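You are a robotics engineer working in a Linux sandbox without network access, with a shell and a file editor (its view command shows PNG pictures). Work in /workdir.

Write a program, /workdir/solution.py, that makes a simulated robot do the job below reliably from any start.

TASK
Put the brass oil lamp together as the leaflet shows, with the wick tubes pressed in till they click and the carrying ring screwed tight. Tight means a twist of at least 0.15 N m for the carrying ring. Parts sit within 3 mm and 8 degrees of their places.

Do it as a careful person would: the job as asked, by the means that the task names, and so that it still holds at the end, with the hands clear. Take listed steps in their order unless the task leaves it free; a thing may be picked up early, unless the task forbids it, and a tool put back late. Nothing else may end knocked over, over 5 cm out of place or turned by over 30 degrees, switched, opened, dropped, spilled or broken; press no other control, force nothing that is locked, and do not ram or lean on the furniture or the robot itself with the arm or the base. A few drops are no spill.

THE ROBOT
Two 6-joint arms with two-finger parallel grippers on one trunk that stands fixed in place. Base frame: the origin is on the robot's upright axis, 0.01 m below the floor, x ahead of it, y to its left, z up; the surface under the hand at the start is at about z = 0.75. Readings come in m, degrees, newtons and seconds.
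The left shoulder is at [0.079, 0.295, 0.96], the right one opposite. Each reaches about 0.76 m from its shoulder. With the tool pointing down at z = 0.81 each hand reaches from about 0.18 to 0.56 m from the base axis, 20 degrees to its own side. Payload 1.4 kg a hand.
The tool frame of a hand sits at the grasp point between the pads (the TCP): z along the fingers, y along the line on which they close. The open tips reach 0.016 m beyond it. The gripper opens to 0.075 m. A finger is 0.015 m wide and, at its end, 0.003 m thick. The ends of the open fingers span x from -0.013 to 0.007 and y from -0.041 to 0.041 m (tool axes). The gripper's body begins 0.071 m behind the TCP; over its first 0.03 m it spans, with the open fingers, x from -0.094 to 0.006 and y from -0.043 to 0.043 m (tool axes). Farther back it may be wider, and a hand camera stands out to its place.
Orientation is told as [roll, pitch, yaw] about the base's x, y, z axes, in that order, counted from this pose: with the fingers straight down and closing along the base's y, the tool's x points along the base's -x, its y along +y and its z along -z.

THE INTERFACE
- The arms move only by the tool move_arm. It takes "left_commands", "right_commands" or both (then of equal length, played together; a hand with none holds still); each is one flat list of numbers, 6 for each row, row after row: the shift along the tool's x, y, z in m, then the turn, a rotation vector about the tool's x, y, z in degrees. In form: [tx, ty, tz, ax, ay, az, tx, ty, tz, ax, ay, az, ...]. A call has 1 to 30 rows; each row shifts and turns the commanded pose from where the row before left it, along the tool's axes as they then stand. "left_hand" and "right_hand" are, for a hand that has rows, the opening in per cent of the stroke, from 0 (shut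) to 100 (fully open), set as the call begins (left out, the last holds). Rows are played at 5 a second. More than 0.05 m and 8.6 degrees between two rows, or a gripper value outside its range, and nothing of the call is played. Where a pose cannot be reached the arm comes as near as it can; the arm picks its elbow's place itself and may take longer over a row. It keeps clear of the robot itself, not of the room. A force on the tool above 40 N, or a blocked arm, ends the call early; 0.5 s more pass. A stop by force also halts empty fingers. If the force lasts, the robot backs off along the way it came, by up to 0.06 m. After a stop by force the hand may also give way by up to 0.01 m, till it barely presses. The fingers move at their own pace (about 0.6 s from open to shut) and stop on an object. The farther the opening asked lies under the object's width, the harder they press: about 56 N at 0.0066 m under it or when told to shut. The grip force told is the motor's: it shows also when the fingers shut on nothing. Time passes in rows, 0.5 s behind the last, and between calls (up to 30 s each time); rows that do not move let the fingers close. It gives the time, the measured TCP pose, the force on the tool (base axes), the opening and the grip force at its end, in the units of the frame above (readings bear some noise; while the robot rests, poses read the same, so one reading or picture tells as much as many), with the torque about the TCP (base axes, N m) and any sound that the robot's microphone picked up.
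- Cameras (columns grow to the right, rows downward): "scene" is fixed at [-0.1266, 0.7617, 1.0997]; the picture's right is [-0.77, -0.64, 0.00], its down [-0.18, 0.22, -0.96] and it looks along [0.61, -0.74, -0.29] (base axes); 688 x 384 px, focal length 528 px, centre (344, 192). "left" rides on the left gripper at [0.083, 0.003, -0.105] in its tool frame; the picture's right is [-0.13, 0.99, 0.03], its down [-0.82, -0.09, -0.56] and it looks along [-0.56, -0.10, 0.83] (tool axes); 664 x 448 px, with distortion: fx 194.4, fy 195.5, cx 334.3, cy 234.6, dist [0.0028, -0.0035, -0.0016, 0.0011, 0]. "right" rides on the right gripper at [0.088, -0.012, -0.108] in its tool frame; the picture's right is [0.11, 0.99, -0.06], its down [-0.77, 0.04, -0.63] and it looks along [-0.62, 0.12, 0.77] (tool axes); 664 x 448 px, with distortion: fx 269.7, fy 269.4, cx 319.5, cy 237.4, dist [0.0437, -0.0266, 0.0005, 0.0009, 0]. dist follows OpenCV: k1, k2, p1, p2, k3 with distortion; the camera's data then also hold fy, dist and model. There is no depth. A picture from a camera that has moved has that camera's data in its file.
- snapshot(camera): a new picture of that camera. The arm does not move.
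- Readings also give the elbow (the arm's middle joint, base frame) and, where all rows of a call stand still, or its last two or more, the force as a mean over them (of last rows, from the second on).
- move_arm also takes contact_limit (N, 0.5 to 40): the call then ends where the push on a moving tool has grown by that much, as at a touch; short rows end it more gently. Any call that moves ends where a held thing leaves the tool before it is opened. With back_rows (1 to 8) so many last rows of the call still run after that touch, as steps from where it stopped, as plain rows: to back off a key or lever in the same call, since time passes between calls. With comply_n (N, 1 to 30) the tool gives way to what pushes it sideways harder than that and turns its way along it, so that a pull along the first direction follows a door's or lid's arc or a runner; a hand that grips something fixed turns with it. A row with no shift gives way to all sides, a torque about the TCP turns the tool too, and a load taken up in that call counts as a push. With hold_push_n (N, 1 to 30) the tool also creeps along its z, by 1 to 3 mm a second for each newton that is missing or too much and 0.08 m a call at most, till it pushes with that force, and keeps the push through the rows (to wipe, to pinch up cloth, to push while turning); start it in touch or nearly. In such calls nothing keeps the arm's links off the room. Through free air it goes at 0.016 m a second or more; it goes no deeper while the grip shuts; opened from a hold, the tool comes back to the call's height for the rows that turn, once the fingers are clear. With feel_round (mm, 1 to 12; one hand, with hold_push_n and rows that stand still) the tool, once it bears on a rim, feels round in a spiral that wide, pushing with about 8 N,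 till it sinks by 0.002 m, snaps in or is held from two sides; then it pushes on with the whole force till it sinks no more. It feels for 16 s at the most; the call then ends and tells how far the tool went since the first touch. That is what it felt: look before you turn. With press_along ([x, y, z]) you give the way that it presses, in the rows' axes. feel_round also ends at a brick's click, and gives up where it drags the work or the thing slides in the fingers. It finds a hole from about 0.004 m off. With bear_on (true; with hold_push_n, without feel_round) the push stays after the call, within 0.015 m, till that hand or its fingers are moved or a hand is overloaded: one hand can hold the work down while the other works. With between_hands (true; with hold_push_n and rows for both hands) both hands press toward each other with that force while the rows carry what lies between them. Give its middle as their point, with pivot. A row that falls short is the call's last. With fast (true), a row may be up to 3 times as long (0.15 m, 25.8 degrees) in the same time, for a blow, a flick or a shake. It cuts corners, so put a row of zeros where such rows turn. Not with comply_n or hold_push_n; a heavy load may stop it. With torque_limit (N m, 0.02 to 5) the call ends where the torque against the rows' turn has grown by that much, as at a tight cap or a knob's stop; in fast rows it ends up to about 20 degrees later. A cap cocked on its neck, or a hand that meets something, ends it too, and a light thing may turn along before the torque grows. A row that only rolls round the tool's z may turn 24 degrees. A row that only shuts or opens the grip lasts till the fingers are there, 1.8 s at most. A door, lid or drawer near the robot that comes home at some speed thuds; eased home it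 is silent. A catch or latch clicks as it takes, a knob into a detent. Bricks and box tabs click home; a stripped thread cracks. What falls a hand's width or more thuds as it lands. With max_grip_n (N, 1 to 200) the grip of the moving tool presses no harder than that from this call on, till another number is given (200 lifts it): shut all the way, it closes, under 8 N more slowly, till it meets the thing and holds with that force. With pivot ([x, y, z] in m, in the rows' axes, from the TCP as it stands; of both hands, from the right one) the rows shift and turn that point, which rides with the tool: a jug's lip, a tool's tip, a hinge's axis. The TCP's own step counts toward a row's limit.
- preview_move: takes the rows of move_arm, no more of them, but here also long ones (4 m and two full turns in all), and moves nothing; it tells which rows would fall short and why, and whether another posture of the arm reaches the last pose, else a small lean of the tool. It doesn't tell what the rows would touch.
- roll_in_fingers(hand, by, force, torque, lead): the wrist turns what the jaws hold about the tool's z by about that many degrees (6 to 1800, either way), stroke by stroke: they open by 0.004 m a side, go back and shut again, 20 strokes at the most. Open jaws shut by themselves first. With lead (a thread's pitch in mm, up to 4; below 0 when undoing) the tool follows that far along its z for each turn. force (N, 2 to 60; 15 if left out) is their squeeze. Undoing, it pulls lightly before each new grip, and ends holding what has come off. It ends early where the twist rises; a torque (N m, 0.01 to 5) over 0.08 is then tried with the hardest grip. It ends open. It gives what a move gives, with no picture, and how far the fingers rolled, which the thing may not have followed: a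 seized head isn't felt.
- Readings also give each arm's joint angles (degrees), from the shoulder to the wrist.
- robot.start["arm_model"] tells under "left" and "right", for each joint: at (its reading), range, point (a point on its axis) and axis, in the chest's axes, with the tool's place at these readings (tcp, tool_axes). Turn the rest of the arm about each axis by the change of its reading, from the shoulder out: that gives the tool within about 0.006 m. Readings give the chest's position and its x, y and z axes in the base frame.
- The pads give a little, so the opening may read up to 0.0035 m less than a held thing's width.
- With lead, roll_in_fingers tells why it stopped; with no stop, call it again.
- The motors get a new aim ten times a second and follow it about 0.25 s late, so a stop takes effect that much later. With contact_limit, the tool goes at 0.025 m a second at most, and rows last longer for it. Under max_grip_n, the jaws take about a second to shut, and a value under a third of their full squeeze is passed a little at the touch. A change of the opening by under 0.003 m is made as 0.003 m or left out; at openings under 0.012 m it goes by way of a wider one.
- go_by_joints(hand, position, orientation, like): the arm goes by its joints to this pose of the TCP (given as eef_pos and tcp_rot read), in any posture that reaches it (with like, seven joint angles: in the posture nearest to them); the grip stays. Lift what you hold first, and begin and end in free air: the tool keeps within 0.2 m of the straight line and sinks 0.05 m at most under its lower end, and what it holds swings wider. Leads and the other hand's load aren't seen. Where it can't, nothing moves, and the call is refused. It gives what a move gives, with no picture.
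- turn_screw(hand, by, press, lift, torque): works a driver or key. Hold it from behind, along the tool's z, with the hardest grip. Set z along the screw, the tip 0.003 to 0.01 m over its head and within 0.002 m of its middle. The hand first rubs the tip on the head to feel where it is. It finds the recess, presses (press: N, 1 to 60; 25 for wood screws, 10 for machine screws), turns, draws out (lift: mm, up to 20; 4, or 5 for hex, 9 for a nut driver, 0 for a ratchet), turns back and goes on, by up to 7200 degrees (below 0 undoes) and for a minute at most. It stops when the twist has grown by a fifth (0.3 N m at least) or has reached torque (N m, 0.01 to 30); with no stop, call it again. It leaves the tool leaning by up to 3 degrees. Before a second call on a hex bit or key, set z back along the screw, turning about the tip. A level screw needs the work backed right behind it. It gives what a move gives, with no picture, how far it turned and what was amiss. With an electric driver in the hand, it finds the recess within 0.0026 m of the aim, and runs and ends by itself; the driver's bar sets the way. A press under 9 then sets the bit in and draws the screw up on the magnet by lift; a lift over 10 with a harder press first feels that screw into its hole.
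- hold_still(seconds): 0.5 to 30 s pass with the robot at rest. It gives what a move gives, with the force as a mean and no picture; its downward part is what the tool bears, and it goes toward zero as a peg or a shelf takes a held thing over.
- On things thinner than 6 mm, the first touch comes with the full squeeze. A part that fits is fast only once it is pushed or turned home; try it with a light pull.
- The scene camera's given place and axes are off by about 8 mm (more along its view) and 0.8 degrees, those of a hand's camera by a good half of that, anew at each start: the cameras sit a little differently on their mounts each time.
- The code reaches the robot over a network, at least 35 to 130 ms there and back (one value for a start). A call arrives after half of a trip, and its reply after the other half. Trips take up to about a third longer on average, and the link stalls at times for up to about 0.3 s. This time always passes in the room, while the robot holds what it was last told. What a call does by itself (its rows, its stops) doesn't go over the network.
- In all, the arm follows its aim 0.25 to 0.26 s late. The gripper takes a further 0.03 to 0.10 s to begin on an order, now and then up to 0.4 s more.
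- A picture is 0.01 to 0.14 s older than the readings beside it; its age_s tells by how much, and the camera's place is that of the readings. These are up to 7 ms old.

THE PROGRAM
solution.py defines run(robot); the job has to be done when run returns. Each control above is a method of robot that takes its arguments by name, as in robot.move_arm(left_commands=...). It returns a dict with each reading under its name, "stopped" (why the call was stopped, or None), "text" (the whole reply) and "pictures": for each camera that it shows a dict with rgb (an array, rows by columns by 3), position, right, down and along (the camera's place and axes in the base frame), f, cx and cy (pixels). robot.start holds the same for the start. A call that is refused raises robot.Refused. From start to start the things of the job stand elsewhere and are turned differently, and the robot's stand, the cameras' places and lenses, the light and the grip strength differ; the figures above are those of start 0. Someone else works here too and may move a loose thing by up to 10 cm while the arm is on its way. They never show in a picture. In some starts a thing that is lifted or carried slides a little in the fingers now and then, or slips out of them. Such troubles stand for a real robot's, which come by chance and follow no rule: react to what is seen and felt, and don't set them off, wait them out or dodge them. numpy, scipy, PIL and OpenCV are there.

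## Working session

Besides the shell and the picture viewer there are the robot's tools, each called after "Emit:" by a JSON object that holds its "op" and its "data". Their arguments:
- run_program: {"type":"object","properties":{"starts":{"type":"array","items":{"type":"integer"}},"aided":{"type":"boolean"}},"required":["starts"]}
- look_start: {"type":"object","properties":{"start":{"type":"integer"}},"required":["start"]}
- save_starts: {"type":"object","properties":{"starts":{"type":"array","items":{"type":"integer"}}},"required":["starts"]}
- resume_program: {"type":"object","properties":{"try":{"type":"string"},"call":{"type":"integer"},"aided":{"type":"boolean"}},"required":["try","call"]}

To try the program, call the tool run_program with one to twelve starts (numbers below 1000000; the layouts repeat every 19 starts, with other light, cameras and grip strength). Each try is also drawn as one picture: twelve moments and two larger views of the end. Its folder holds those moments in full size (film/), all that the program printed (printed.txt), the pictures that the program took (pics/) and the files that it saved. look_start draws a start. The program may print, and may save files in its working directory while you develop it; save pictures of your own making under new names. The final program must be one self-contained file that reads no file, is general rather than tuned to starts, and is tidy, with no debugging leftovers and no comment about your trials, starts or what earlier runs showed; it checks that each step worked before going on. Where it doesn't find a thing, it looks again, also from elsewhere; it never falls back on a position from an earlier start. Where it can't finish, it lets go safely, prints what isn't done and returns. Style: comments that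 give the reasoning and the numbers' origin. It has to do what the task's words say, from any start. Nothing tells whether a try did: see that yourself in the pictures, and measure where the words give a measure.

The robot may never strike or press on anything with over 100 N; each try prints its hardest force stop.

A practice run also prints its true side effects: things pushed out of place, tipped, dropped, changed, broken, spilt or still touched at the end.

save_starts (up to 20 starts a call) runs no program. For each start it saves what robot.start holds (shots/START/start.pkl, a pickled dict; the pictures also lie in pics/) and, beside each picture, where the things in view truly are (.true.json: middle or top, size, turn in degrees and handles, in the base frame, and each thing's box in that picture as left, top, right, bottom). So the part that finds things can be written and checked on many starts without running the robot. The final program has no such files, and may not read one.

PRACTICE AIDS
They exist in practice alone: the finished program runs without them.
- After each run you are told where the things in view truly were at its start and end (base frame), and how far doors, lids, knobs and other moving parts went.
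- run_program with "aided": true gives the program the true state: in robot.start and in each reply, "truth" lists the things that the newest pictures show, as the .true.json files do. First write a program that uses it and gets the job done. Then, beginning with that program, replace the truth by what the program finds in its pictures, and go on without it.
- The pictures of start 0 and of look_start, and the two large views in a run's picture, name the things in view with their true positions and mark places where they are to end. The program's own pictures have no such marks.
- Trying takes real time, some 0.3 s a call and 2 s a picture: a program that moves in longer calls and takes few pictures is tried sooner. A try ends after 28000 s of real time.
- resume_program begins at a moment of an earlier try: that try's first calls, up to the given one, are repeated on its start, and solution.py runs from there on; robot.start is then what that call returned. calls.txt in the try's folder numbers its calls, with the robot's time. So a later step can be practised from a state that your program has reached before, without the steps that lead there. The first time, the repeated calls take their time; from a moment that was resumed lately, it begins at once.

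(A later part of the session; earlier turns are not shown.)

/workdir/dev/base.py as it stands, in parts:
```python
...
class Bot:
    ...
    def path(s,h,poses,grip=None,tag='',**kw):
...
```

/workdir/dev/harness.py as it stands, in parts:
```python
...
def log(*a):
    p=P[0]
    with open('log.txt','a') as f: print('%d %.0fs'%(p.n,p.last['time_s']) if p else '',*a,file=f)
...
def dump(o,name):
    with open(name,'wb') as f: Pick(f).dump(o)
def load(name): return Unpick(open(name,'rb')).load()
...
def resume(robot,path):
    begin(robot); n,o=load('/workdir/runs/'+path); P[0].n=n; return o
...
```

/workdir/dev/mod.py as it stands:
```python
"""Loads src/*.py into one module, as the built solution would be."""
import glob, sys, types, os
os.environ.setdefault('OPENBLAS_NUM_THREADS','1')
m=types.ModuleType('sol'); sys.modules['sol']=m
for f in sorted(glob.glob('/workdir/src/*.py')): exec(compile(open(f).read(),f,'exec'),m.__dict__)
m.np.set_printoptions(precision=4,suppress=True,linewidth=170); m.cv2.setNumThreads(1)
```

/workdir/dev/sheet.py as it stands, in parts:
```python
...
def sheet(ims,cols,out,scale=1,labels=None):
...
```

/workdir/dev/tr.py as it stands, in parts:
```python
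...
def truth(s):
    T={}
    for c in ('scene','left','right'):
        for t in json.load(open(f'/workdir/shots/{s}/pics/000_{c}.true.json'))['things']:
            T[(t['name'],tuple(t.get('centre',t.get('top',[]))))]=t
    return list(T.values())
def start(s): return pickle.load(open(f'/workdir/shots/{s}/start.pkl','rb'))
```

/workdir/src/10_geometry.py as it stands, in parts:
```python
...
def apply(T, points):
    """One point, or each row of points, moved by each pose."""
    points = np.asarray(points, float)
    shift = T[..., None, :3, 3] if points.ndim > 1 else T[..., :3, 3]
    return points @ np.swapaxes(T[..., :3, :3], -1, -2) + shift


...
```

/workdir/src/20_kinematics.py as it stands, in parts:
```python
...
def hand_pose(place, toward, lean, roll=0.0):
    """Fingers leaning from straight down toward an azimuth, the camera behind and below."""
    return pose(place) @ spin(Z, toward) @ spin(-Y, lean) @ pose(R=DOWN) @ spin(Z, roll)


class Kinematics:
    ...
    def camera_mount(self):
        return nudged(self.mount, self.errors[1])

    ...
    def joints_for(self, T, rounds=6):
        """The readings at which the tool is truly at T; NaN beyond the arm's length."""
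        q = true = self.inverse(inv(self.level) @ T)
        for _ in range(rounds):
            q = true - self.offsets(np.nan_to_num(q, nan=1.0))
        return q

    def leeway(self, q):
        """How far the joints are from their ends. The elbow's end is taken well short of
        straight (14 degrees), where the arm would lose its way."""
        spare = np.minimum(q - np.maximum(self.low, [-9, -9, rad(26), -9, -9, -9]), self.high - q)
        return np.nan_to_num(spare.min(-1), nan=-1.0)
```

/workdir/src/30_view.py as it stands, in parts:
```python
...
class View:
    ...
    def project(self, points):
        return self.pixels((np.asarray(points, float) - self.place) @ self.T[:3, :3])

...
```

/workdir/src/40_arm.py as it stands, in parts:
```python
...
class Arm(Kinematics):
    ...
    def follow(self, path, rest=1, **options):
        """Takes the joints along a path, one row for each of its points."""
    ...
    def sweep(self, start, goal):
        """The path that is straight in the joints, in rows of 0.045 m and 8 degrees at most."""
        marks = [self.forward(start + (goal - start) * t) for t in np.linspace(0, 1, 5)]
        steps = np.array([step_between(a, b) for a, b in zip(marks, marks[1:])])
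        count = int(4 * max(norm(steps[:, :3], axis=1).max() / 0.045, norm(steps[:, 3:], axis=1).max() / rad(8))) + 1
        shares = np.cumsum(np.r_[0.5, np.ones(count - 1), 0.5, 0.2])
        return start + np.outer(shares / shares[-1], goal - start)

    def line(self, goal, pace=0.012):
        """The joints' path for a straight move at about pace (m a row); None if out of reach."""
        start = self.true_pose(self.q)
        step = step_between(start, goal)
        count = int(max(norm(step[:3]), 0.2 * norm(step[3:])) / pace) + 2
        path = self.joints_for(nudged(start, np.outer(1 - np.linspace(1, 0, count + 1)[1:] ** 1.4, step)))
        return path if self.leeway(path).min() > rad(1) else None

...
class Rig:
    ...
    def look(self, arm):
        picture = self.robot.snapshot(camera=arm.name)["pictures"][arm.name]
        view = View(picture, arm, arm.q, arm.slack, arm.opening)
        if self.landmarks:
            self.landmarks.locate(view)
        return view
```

Emit:
{"op": "run_program", "data": {"starts": [0,3,14]}}

```text
start 0: the program ran to its end; ended at 112 s after 71 calls; force stops 0; side effects: none; picture: runs/013_start0/film.png
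truly, at the start (base frame, m): lamp foot middle [0.554, 0.048, 0.853], turned -158.0 degrees; brass baluster middle [0.279, 0.345, 0.772], turned 50.0 degrees; drip dish middle [0.586, 0.191, 0.76], turned -63.0 degrees; ribbed ball middle [0.494, -0.131, 0.761], turned 19.0 degrees; four-spout oil font middle [0.391, -0.046, 0.768], turned 2.0 degrees; font lid middle [0.416, 0.102, 0.761], turned 131.0 degrees; snuffer cap middle [0.382, 0.313, 0.779], turned 157.0 degrees; snuffer cap middle [0.458, 0.282, 0.763], turned 122.0 degrees; snuffer cap middle [0.468, 0.142, 0.763], turned -43.0 degrees; snuffer cap middle [0.264, 0.268, 0.763], turned -4.0 degrees; shade arm middle [0.587, -0.116, 0.771], turned -131.0 degrees; brass shield middle [0.442, -0.346, 0.793], turned -165.0 degrees; brass shield middle [0.5, -0.336, 0.793], turned -171.0 degrees; wick tube middle [0.459, 0.32, 0.758], turned 0.0 degrees; wick tube middle [0.537, 0.332, 0.758], turned 144.0 degrees; wick tube middle [0.446, 0.465, 0.758], turned 26.0 degrees
truly, at the end (base frame, m): lamp foot middle [0.554, 0.048, 0.853], turned -158.0 degrees; brass baluster middle [0.279, 0.345, 0.772], turned 50.0 degrees; drip dish middle [0.586, 0.191, 0.76], turned -63.0 degrees; ribbed ball middle [0.494, -0.131, 0.761], turned 19.0 degrees; four-spout oil font middle [0.391, -0.046, 0.768], turned 2.0 degrees; font lid middle [0.416, 0.102, 0.761], turned 131.0 degrees; snuffer cap middle [0.382, 0.313, 0.779], turned 157.0 degrees; snuffer cap middle [0.458, 0.282, 0.763], turned 122.0 degrees; snuffer cap middle [0.468, 0.142, 0.763], turned -43.0 degrees; snuffer cap middle [0.264, 0.268, 0.763], turned -4.0 degrees; shade arm middle [0.587, -0.116, 0.771], turned -131.0 degrees; brass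 shield middle [0.442, -0.346, 0.793], turned -165.0 degrees; brass shield middle [0.5, -0.336, 0.793], turned -171.0 degrees; wick tube middle [0.459, 0.32, 0.758], turned 0.0 degrees; wick tube middle [0.537, 0.332, 0.758], turned 144.0 degrees; wick tube middle [0.446, 0.465, 0.758], turned 26.0 degrees

start 3: the program ran to its end; ended at 112 s after 71 calls; force stops 0; side effects: none; picture: runs/013_start3/film.png
truly, at the start (base frame, m): lamp foot middle [0.538, -0.064, 0.846], turned -79.0 degrees; brass baluster middle [0.585, 0.253, 0.767], turned 116.0 degrees; drip dish middle [0.567, 0.097, 0.754], turned -102.0 degrees; ribbed ball middle [0.577, -0.185, 0.755], turned -34.0 degrees; four-spout oil font middle [0.402, -0.254, 0.763], turned -171.0 degrees; font lid middle [0.339, 0.205, 0.755], turned 155.0 degrees; snuffer cap middle [0.532, 0.127, 0.772], turned 1.0 degrees; snuffer cap middle [0.586, 0.095, 0.763], turned -36.0 degrees; snuffer cap middle [0.423, 0.09, 0.758], turned -10.0 degrees; snuffer cap middle [0.492, 0.151, 0.758], turned 145.0 degrees; shade arm middle [0.733, -0.365, 0.765], turned 50.0 degrees; brass shield middle [0.44, -0.395, 0.787], turned 9.0 degrees; brass shield middle [0.497, -0.379, 0.787], turned -164.0 degrees; wick tube middle [0.603, 0.185, 0.753], turned -176.0 degrees; wick tube middle [0.406, -0.028, 0.753], turned 1.0 degrees; wick tube middle [0.321, -0.089, 0.753], turned -58.0 degrees
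truly, at the end (base frame, m): lamp foot middle [0.538, -0.064, 0.846], turned -79.0 degrees; brass baluster middle [0.585, 0.253, 0.767], turned 116.0 degrees; drip dish middle [0.567, 0.097, 0.754], turned -102.0 degrees; ribbed ball middle [0.577, -0.185, 0.755], turned -34.0 degrees; four-spout oil font middle [0.402, -0.254, 0.763], turned -171.0 degrees; font lid middle [0.339, 0.205, 0.755], turned 155.0 degrees; snuffer cap middle [0.532, 0.127, 0.772], turned 1.0 degrees; snuffer cap middle [0.586, 0.095, 0.763], turned -36.0 degrees; snuffer cap middle [0.423, 0.09, 0.758], turned -10.0 degrees; snuffer cap middle [0.492, 0.151, 0.758], turned 145.0 degrees; shade arm middle [0.733, -0.365, 0.765], turned 50.0 degrees; brass shield middle [0.44, -0.395, 0.787], turned 9.0 degrees; brass shield middle [0.497, -0.379, 0.787], turned -164.0 degrees; wick tube middle [0.603, 0.185, 0.753], turned -176.0 degrees; wick tube middle [0.406, -0.028, 0.753], turned 1.0 degrees; wick tube middle [0.321, -0.089, 0.753], turned -58.0 degrees

start 14: the program ran to its end; ended at 119 s after 71 calls; force stops 0; side effects: none; picture: runs/013_start14/film.png
truly, at the start (base frame, m): lamp foot middle [0.466, 0.017, 0.84], turned -89.0 degrees; brass baluster middle [0.597, 0.005, 0.76], turned -157.0 degrees; drip dish middle [0.487, 0.241, 0.748], turned -67.0 degrees; ribbed ball middle [0.437, 0.335, 0.749], turned -149.0 degrees; four-spout oil font middle [0.427, -0.194, 0.756], turned 113.0 degrees; font lid middle [0.317, -0.083, 0.749], turned -123.0 degrees; snuffer cap middle [0.33, 0.478, 0.751], turned -128.0 degrees; snuffer cap middle [0.496, 0.152, 0.751], turned -135.0 degrees; snuffer cap middle [0.522, 0.303, 0.745], turned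 -9.0 degrees; snuffer cap middle [0.431, 0.165, 0.751], turned 158.0 degrees; shade arm middle [0.709, -0.063, 0.759], turned -145.0 degrees; brass shield middle [0.497, -0.319, 0.78], turned -173.0 degrees; brass shield middle [0.556, -0.313, 0.78], turned -77.0 degrees; wick tube middle [0.502, 0.346, 0.746], turned 131.0 degrees; wick tube middle [0.205, 0.234, 0.746], turned 176.0 degrees; wick tube middle [0.354, 0.08, 0.746], turned 175.0 degrees
truly, at the end (base frame, m): lamp foot middle [0.466, 0.017, 0.84], turned -89.0 degrees; brass baluster middle [0.597, 0.005, 0.76], turned -157.0 degrees; drip dish middle [0.487, 0.241, 0.748], turned -67.0 degrees; ribbed ball middle [0.437, 0.335, 0.749], turned -149.0 degrees; four-spout oil font middle [0.427, -0.194, 0.756], turned 113.0 degrees; font lid middle [0.317, -0.083, 0.749], turned -123.0 degrees; snuffer cap middle [0.33, 0.478, 0.751], turned -128.0 degrees; snuffer cap middle [0.496, 0.152, 0.751], turned -135.0 degrees; snuffer cap middle [0.522, 0.303, 0.745], turned -9.0 degrees; snuffer cap middle [0.431, 0.165, 0.751], turned 158.0 degrees; shade arm middle [0.709, -0.063, 0.759], turned -145.0 degrees; brass shield middle [0.497, -0.319, 0.78], turned -173.0 degrees; brass shield middle [0.556, -0.313, 0.78], turned -77.0 degrees; wick tube middle [0.502, 0.346, 0.746], turned 131.0 degrees; wick tube middle [0.205, 0.234, 0.746], turned 176.0 degrees; wick tube middle [0.285, 0.096, 0.746], turned 110.0 degrees
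```

```bash
cd /workdir/dev && rm -f ../tmp/*.png; cat > t_s1.py <<'E'
from harness import *; from sheet import sheet
np.set_printoptions(precision=1)
for s in (0,3,14):
    rig=load(f'../runs/013_start{s}/ck_cal.pkl')[1]; L=rig.landmarks
    print(s,len(L.feature),(L.extra.std(0)*1e3).round(2).tolist())
    for a in L.arms:
        print('  ',' | '.join(' '.join('%.1f'%x for x in r) for r in a.errors[[0,1,5]]*1e3))
    if s==0: sheet([v.rgb[...,::-1] for v in L.views],6,'../tmp/a.png',0.45,list(range(32)))
E
python t_s1.py
```

```text
0 7028 [0.39, 0.26, 0.26, 0.4, 0.53, 0.33]
   -0.6 -2.7 9.8 37.9 1.1 49.0 | -1.2 -1.7 -3.2 -3.9 3.0 0.6 | 12.2 -0.2 1.2 1.0 -5.5 -1.6
   0.0 3.2 4.7 -1.8 -2.2 -22.0 | -1.0 1.8 -0.8 7.1 -5.7 -1.0 | 0.9 0.6 4.9 -3.0 -8.7 0.2
3 6026 [0.59, 0.21, 0.22, 0.43, 0.59, 0.4]
   -0.9 12.6 -1.6 -25.2 -13.3 19.9 | -1.3 2.7 -0.9 -0.8 0.5 -1.1 | -4.7 3.2 7.5 2.8 -15.4 5.6
   1.1 8.4 1.9 31.0 28.7 21.5 | -4.8 3.8 0.1 -6.9 3.0 -1.3 | 6.9 4.5 4.5 1.2 -8.1 7.0
14 5344 [0.44, 0.32, 0.26, 0.55, 0.73, 0.53]
   1.3 -0.1 8.8 -98.3 -5.9 -70.6 | -4.1 2.0 2.4 4.7 -5.9 -0.2 | -15.9 3.1 7.7 7.8 -17.1 -1.9
   -2.4 -11.1 -0.9 42.1 -20.5 -81.2 | -0.3 -5.3 -0.8 1.5 -9.2 0.7 | 12.0 4.1 -3.6 6.5 -2.8 -10.8
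```

View /workdir/tmp/a.png

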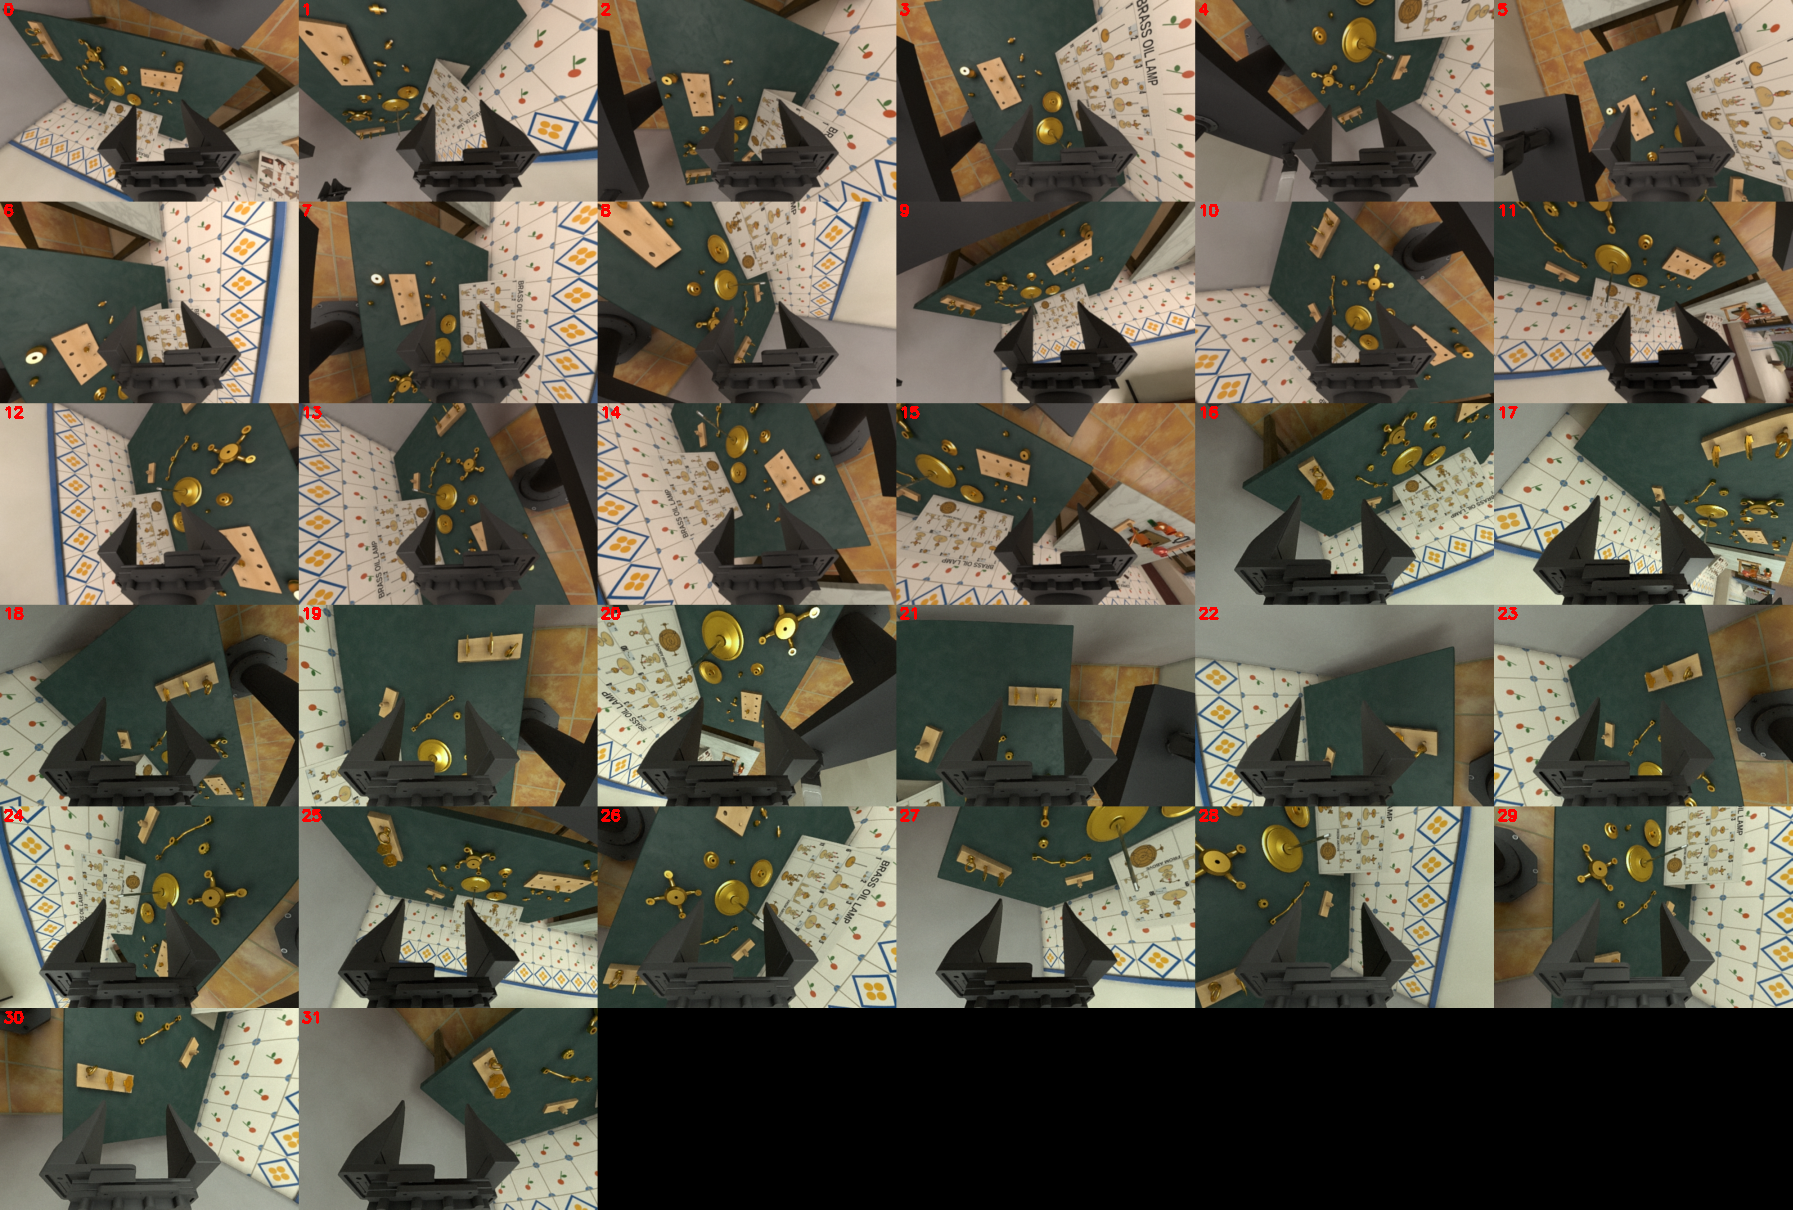

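```bash
cd /workdir/dev && python - <<'E'
from harness import *; import tr
for s in range(20):
    st=tr.start(s); T=tr.truth(s); f=[t for t in T if t['name']=='lamp foot'][0]
    def sharp(c):
        g=cv2.cvtColor(st['pictures'][c]['rgb'],cv2.COLOR_RGB2GRAY).astype(np.float32); a=np.abs(cv2.Sobel(g,-1,1,0,ksize=1)); b=np.abs(cv2.Sobel(cv2.GaussianBlur(g,(0,0),2),-1,1,0,ksize=1)); return np.percentile(a,99.7)/np.percentile(b,99.7)
    print(s,[(round(st['pictures'][c]['f']),round(float(sharp(c)),1)) for c in ('left','right')],f['size'],f['centre'])
print(f)
E
```

```text
0 [(194, 1.9), (270, 2.1)] [0.139, 0.139, 0.207] [0.554, 0.048, 0.853]
1 [(236, 2.8), (239, 2.4)] [0.138, 0.138, 0.205] [0.4, 0.023, 0.843]
2 [(220, 2.5), (289, 2.3)] [0.132, 0.132, 0.196] [0.612, 0.007, 0.829]
3 [(201, 2.1), (186, 1.9)] [0.137, 0.137, 0.204] [0.538, -0.064, 0.846]
4 [(205, 2.5), (221, 2.9)] [0.133, 0.133, 0.197] [0.465, -0.083, 0.843]
5 [(284, 2.5), (165, 2.3)] [0.13, 0.13, 0.194] [0.406, -0.049, 0.842]
6 [(194, 2.1), (183, 2.3)] [0.131, 0.131, 0.195] [0.446, 0.036, 0.845]
7 [(242, 2.3), (207, 2.5)] [0.136, 0.136, 0.202] [0.467, -0.085, 0.834]
8 [(193, 3.0), (205, 2.4)] [0.136, 0.136, 0.202] [0.483, 0.059, 0.842]
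9 [(176, 2.0), (193, 2.6)] [0.132, 0.132, 0.196] [0.535, -0.071, 0.848]
10 [(208, 2.3), (196, 2.8)] [0.135, 0.135, 0.201] [0.433, -0.212, 0.831]
11 [(217, 1.9), (164, 2.1)] [0.138, 0.138, 0.206] [0.514, 0.037, 0.845]
12 [(208, 2.0), (171, 2.4)] [0.138, 0.138, 0.205] [0.529, 0.039, 0.849]
13 [(234, 2.7), (236, 2.2)] [0.138, 0.138, 0.205] [0.534, -0.019, 0.835]
14 [(178, 2.6), (306, 2.3)] [0.138, 0.138, 0.204] [0.466, 0.017, 0.84]
15 [(256, 2.1), (186, 2.8)] [0.133, 0.133, 0.198] [0.482, -0.103, 0.846]
16 [(232, 2.3), (173, 2.3)] [0.136, 0.136, 0.202] [0.496, -0.051, 0.849]
17 [(279, 2.5), (205, 2.7)] [0.133, 0.133, 0.197] [0.574, -0.169, 0.844]
18 [(213, 1.8), (214, 3.4)] [0.135, 0.135, 0.201] [0.462, 0.01, 0.85]
19 [(216, 2.1), (200, 2.3)] [0.139, 0.139, 0.207] [0.554, 0.048, 0.853]
{'name': 'lamp foot', 'centre': [0.554, 0.048, 0.853], 'size': [0.139, 0.139, 0.207], 'yaw': -158.0, 'tilt': 0, 'foot_top_z': [0.75, 0.956], 'box': [368, 230, 427, 272]}
```

```bash
cd /workdir && cat > solution.py <<'E'
import sys; sys.path.insert(0,'/workdir/dev')
from harness import *
def run(robot):
    rig=resume(robot,'013_start14/ck_cal.pkl'); a,b=rig.arms; V=[]
    b.follow(b.sweep(b.q,b.joints_for(hand_pose((.37,-.14,1.03),rad(50),rad(45)))),rest=3)
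    for tw,ln,p in ((-25,85,(.56,.04,1.12)),(-25,10,(.48,.05,1.02)),(-100,85,(.42,.01,1.12))):
        for op in (.075,0.0,0.02):
            for roll in (-105,-60,-30,0,30,60,90,105) if op==.075 else (90,45,0,-45,-90) if op==0 else (0,):
                q=a.joints_for(hand_pose(p,rad(tw),rad(ln),rad(roll)))
                if a.leeway(q)<.02: log('skip',tw,ln,roll); continue
                try: a.follow(a.sweep(a.q,q),rest=4,opening=op)
                except Failed as e: log(e); continue
                v=rig.look(b); w=rig.look(a); V.append((v,w,a.opening))
    dump(V,'grip.pkl')
E
```

```text
(no output)
```

Emit:
{"op": "resume_program", "data": {"try": "013_start14", "call": 71}}

```text
start 14: the program ran to its end; ended at 219 s after 82 calls; force stops 0; side effects: none; picture: runs/014_start14/film.png
truly, at the start (base frame, m): lamp foot middle [0.466, 0.017, 0.84], turned -89.0 degrees; brass baluster middle [0.597, 0.005, 0.76], turned -157.0 degrees; drip dish middle [0.487, 0.241, 0.748], turned -67.0 degrees; ribbed ball middle [0.437, 0.335, 0.749], turned -149.0 degrees; four-spout oil font middle [0.427, -0.194, 0.756], turned 113.0 degrees; font lid middle [0.317, -0.083, 0.749], turned -123.0 degrees; snuffer cap middle [0.33, 0.478, 0.751], turned -128.0 degrees; snuffer cap middle [0.496, 0.152, 0.751], turned -135.0 degrees; snuffer cap middle [0.522, 0.303, 0.745], turned -9.0 degrees; snuffer cap middle [0.431, 0.165, 0.751], turned 158.0 degrees; shade arm middle [0.709, -0.063, 0.759], turned -145.0 degrees; brass shield middle [0.497, -0.319, 0.78], turned -173.0 degrees; brass shield middle [0.556, -0.313, 0.78], turned -77.0 degrees; wick tube middle [0.502, 0.346, 0.746], turned 131.0 degrees; wick tube middle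 [0.205, 0.234, 0.746], turned 176.0 degrees; wick tube middle [0.354, 0.08, 0.746], turned 175.0 degrees
truly, at the end (base frame, m): lamp foot middle [0.466, 0.017, 0.84], turned -89.0 degrees; brass baluster middle [0.597, 0.005, 0.76], turned -157.0 degrees; drip dish middle [0.487, 0.241, 0.748], turned -67.0 degrees; ribbed ball middle [0.437, 0.335, 0.749], turned -149.0 degrees; four-spout oil font middle [0.427, -0.194, 0.756], turned 113.0 degrees; snuffer cap middle [0.33, 0.478, 0.751], turned -128.0 degrees; snuffer cap middle [0.496, 0.152, 0.751], turned -135.0 degrees; snuffer cap middle [0.522, 0.303, 0.745], turned -9.0 degrees; snuffer cap middle [0.431, 0.165, 0.751], turned 158.0 degrees; shade arm middle [0.709, -0.063, 0.759], turned -145.0 degrees; wick tube middle [0.502, 0.346, 0.746], turned 131.0 degrees; wick tube middle [0.205, 0.234, 0.746], turned 176.0 degrees; wick tube middle [0.354, 0.08, 0.746], turned 175.0 degrees; wick tube middle [0.285, 0.096, 0.746], turned 110.0 degrees; shade holder block middle [0.502, -0.319, 0.753], turned 7.0 degrees
```

```bash
cd /workdir/dev && cat ../runs/014_start14/log.txt | cut -c1-200; tail -3 ../runs/014_start14/calls.txt | cut -c1-200; python - <<'E'
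from harness import *; from sheet import sheet
V=load('../runs/014_start14/grip.pkl')
sheet([v.rgb[...,::-1] for v,w,o in V],7,'../tmp/a.png',0.4,list(range(len(V))))
E
```

```text
114 172s skip -25 10 -105
114 172s skip -25 10 -60
114 172s skip -25 10 -30
114 172s skip -25 10 0
114 172s skip -25 10 30
114 172s skip -25 10 60
114 172s skip -25 10 90
114 172s skip -25 10 105
114 172s skip -25 10 90
114 172s skip -25 10 45
114 172s skip -25 10 0
114 172s skip -25 10 -45
114 172s skip -25 10 -90
114 172s skip -25 10 0
135 197s skip -100 85 105
151 218.8 s move_arm
152 219.0 s snapshot
153 219.2 s snapshot
```

View /workdir/tmp/a.png

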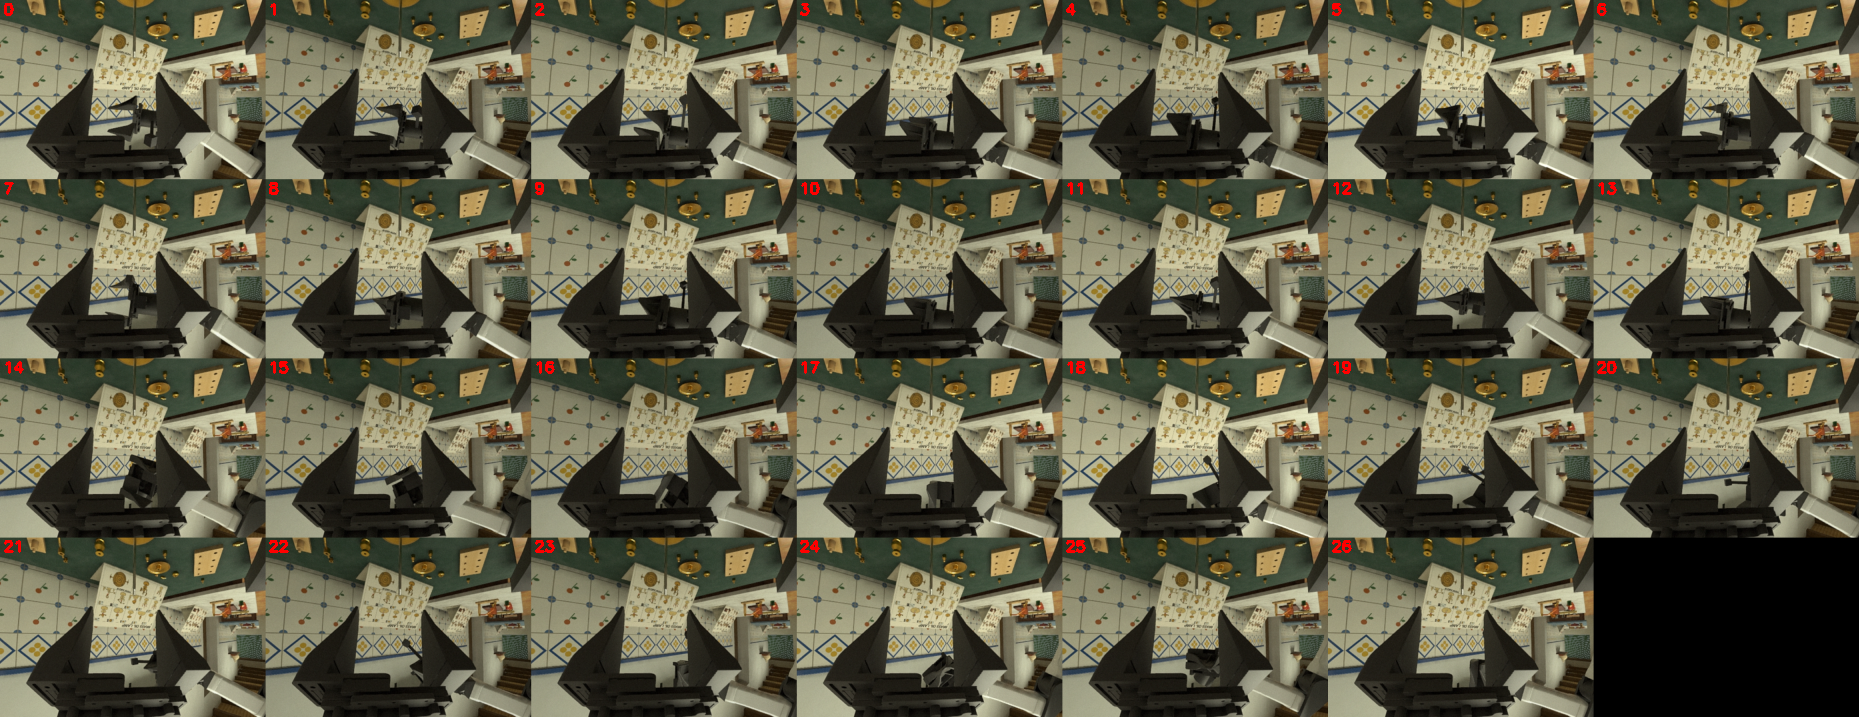

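```bash
cd /workdir && cat > solution.py <<'E'
import sys; sys.path.insert(0,'/workdir/dev')
from harness import *
def run(robot):
    rig=resume(robot,'013_start14/ck_cal.pkl'); a,b=rig.arms; V=[]
    b.follow(b.sweep(b.q,b.joints_for(hand_pose((.45,-.04,1.15),rad(60),rad(90)))),rest=3)
    for tw,ln,p in ((-25,85,(.58,.05,1.13)),(-25,85,(.575,.06,1.19)),(-110,75,(.475,.02,1.11))):
        for op in (.075,0.0,0.02):
            for roll in (-105,-60,-30,0,30,60,90) if op==.075 else (90,45,0,-45,-90) if op==0 else (0,):
                q=a.joints_for(hand_pose(p,rad(tw),rad(ln),rad(roll)))
                if a.leeway(q)<.02: continue
                try: a.follow(a.sweep(a.q,q),rest=4,opening=op)
                except Failed as e: log(e); continue
                v=rig.look(b); w=rig.look(a); V.append((v,w,a.opening))
    dump(V,'grip.pkl')
E
```

```text
(no output)
```

Emit:
{"op": "resume_program", "data": {"try": "013_start14", "call": 71}}

```text
start 14: the program ran to its end; ended at 217 s after 79 calls; force stops 0; side effects: none; picture: runs/015_start14/film.png
truly, at the start (base frame, m): lamp foot middle [0.466, 0.017, 0.84], turned -89.0 degrees; brass baluster middle [0.597, 0.005, 0.76], turned -157.0 degrees; drip dish middle [0.487, 0.241, 0.748], turned -67.0 degrees; ribbed ball middle [0.437, 0.335, 0.749], turned -149.0 degrees; four-spout oil font middle [0.427, -0.194, 0.756], turned 113.0 degrees; font lid middle [0.317, -0.083, 0.749], turned -123.0 degrees; snuffer cap middle [0.33, 0.478, 0.751], turned -128.0 degrees; snuffer cap middle [0.496, 0.152, 0.751], turned -135.0 degrees; snuffer cap middle [0.522, 0.303, 0.745], turned -9.0 degrees; snuffer cap middle [0.431, 0.165, 0.751], turned 158.0 degrees; shade arm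 middle [0.709, -0.063, 0.759], turned -145.0 degrees; brass shield middle [0.497, -0.319, 0.78], turned -173.0 degrees; brass shield middle [0.556, -0.313, 0.78], turned -77.0 degrees; wick tube middle [0.502, 0.346, 0.746], turned 131.0 degrees; wick tube middle [0.205, 0.234, 0.746], turned 176.0 degrees; wick tube middle [0.354, 0.08, 0.746], turned 175.0 degrees
truly, at the end (base frame, m): lamp foot middle [0.466, 0.017, 0.84], turned -89.0 degrees; brass baluster middle [0.597, 0.005, 0.76], turned -157.0 degrees; drip dish middle [0.487, 0.241, 0.748], turned -67.0 degrees; ribbed ball middle [0.437, 0.335, 0.749], turned -149.0 degrees; four-spout oil font middle [0.427, -0.194, 0.756], turned 113.0 degrees; font lid middle [0.317, -0.083, 0.749], turned -123.0 degrees; snuffer cap middle [0.33, 0.478, 0.751], turned -128.0 degrees; snuffer cap middle [0.496, 0.152, 0.751], turned -135.0 degrees; snuffer cap middle [0.522, 0.303, 0.745], turned -9.0 degrees; snuffer cap middle [0.431, 0.165, 0.751], turned 158.0 degrees; shade arm middle [0.709, -0.063, 0.759], turned -145.0 degrees; brass shield middle [0.556, -0.313, 0.78], turned -77.0 degrees; wick tube middle [0.502, 0.346, 0.746], turned 131.0 degrees; wick tube middle [0.205, 0.234, 0.746], turned 176.0 degrees; wick tube middle [0.354, 0.08, 0.746], turned 175.0 degrees; wick tube middle [0.285, 0.096, 0.746], turned 110.0 degrees
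```

```bash
cd /workdir/dev && cat ../runs/015_start14/log.txt | cut -c1-200|head; python - <<'E'
from harness import *; from sheet import sheet
V=load('../runs/015_start14/grip.pkl')
sheet([v.rgb[:300,100:560,::-1] for v,w,o in V],8,'../tmp/a.png',0.5,list(range(len(V))))
E
```

```text
cat: ../runs/015_start14/log.txt: No such file or directory
```

View /workdir/tmp/a.png

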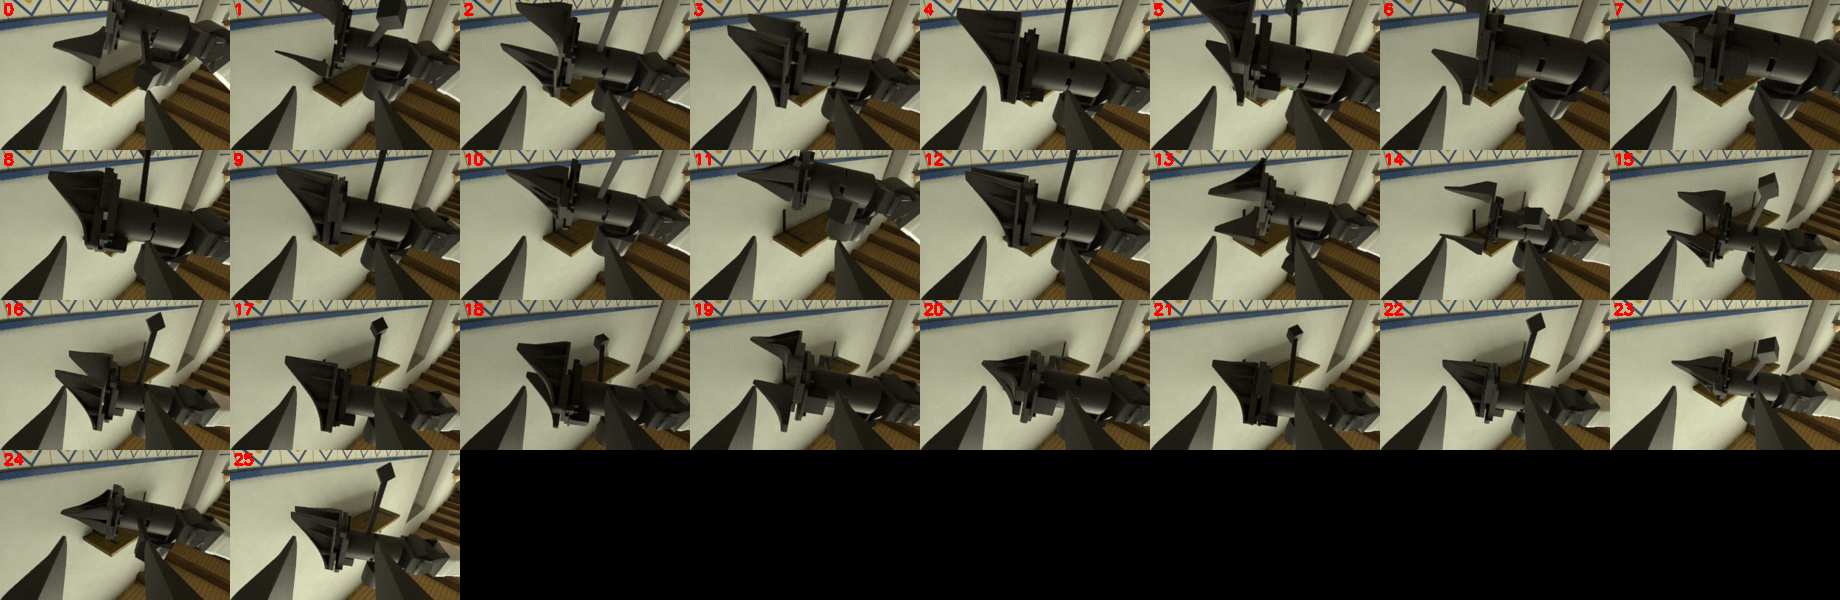

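```bash
cd /workdir/dev && cat > rect.py <<'E'
from harness import *; from sheet import sheet
def rect(v,O,U,W,ur,wr,res=0.2,step=10,gamma=1.,lines=True,polys=()):
    """picture v on the plane O+u*U+w*W (mm ranges), w upward"""
    u=np.arange(ur[0],ur[1],res); w=np.arange(wr[1],wr[0],-res)
    P=O+u[None,:,None]*U*MM+w[:,None,None]*W*MM
    px=v.project(P).astype(np.float32)
    im=cv2.remap(v.rgb[...,::-1],px[...,0],px[...,1],cv2.INTER_CUBIC)
    im=np.uint8(255*(im/255.)**gamma); o=im.copy()
    for k in range(int(np.ceil(ur[0]/step))*step,int(ur[1])+1,step):
        x=int(round((k-ur[0])/res)); cv2.line(o,(x,0),(x,len(w) if lines else 8),(255,255,0) if k else (0,0,255),1)
    for k in range(int(np.ceil(wr[0]/step))*step,int(wr[1])+1,step):
        y=int(round((wr[1]-k)/res)); cv2.line(o,(0,y),(len(u) if lines else 8,y),(255,255,0) if k else (0,0,255),1)
    im=cv2.addWeighted(im,.65,o,.35,0)
    for k in range(int(np.ceil(ur[0]/step))*step,int(ur[1])+1,step): cv2.putText(im,str(k),(int((k-ur[0])/res)+1,10),0,.33,(255,0,255),1)
    for k in range(int(np.ceil(wr[0]/step))*step,int(wr[1])+1,step): cv2.putText(im,str(k),(0,int((wr[1]-k)/res)-1),0,.33,(255,0,255),1)
    for p in polys:
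        p=np.array(p,float); cv2.polylines(im,[np.int32(np.c_[(p[:,0]-ur[0])/res,(wr[1]-p[:,1])/res]*16)],False,(255,0,255),1,cv2.LINE_AA,4)
    return im
E
python - <<'E'
from rect import *
V=load('../runs/015_start14/grip.pkl'); I=[]
for k in (9,22):
    v,w,o=V[k]; T=w.tool; print(k,apply(inv(T),v.place),o); I.append(rect(v,T[:3,3],T[:3,2],T[:3,0],(-200,30),(-110,115),.36,gamma=.55,step=20))
for k in (11,24,1,14):
    v,w,o=V[k]; T=w.tool; print(k,apply(inv(T),v.place),o); I.append(rect(v,T[:3,3],T[:3,2],T[:3,1],(-150,30),(-90,90),.285,gamma=.55,step=20))
print(w.arm.camera_mount())
sheet(I,3,'../tmp/a.png')
E
```

```text
9 [ 0.0644 -0.2411 -0.0783] 0.0
22 [ 0.1283 -0.2489 -0.0633] 0.0
11 [ 0.2408  0.0671 -0.0771] 0.0
24 [ 0.2478  0.1246 -0.0627] 0.0
1 [ 0.2453 -0.0616 -0.0804] 0.075
14 [ 0.2815 -0.0118 -0.0658] 0.075
[[-0.0957 -0.7295 -0.6773  0.0835]
 [ 0.995  -0.0904 -0.0432  0.0093]
 [-0.0297 -0.678   0.7345 -0.1021]
 [ 0.      0.      0.      1.    ]]
```

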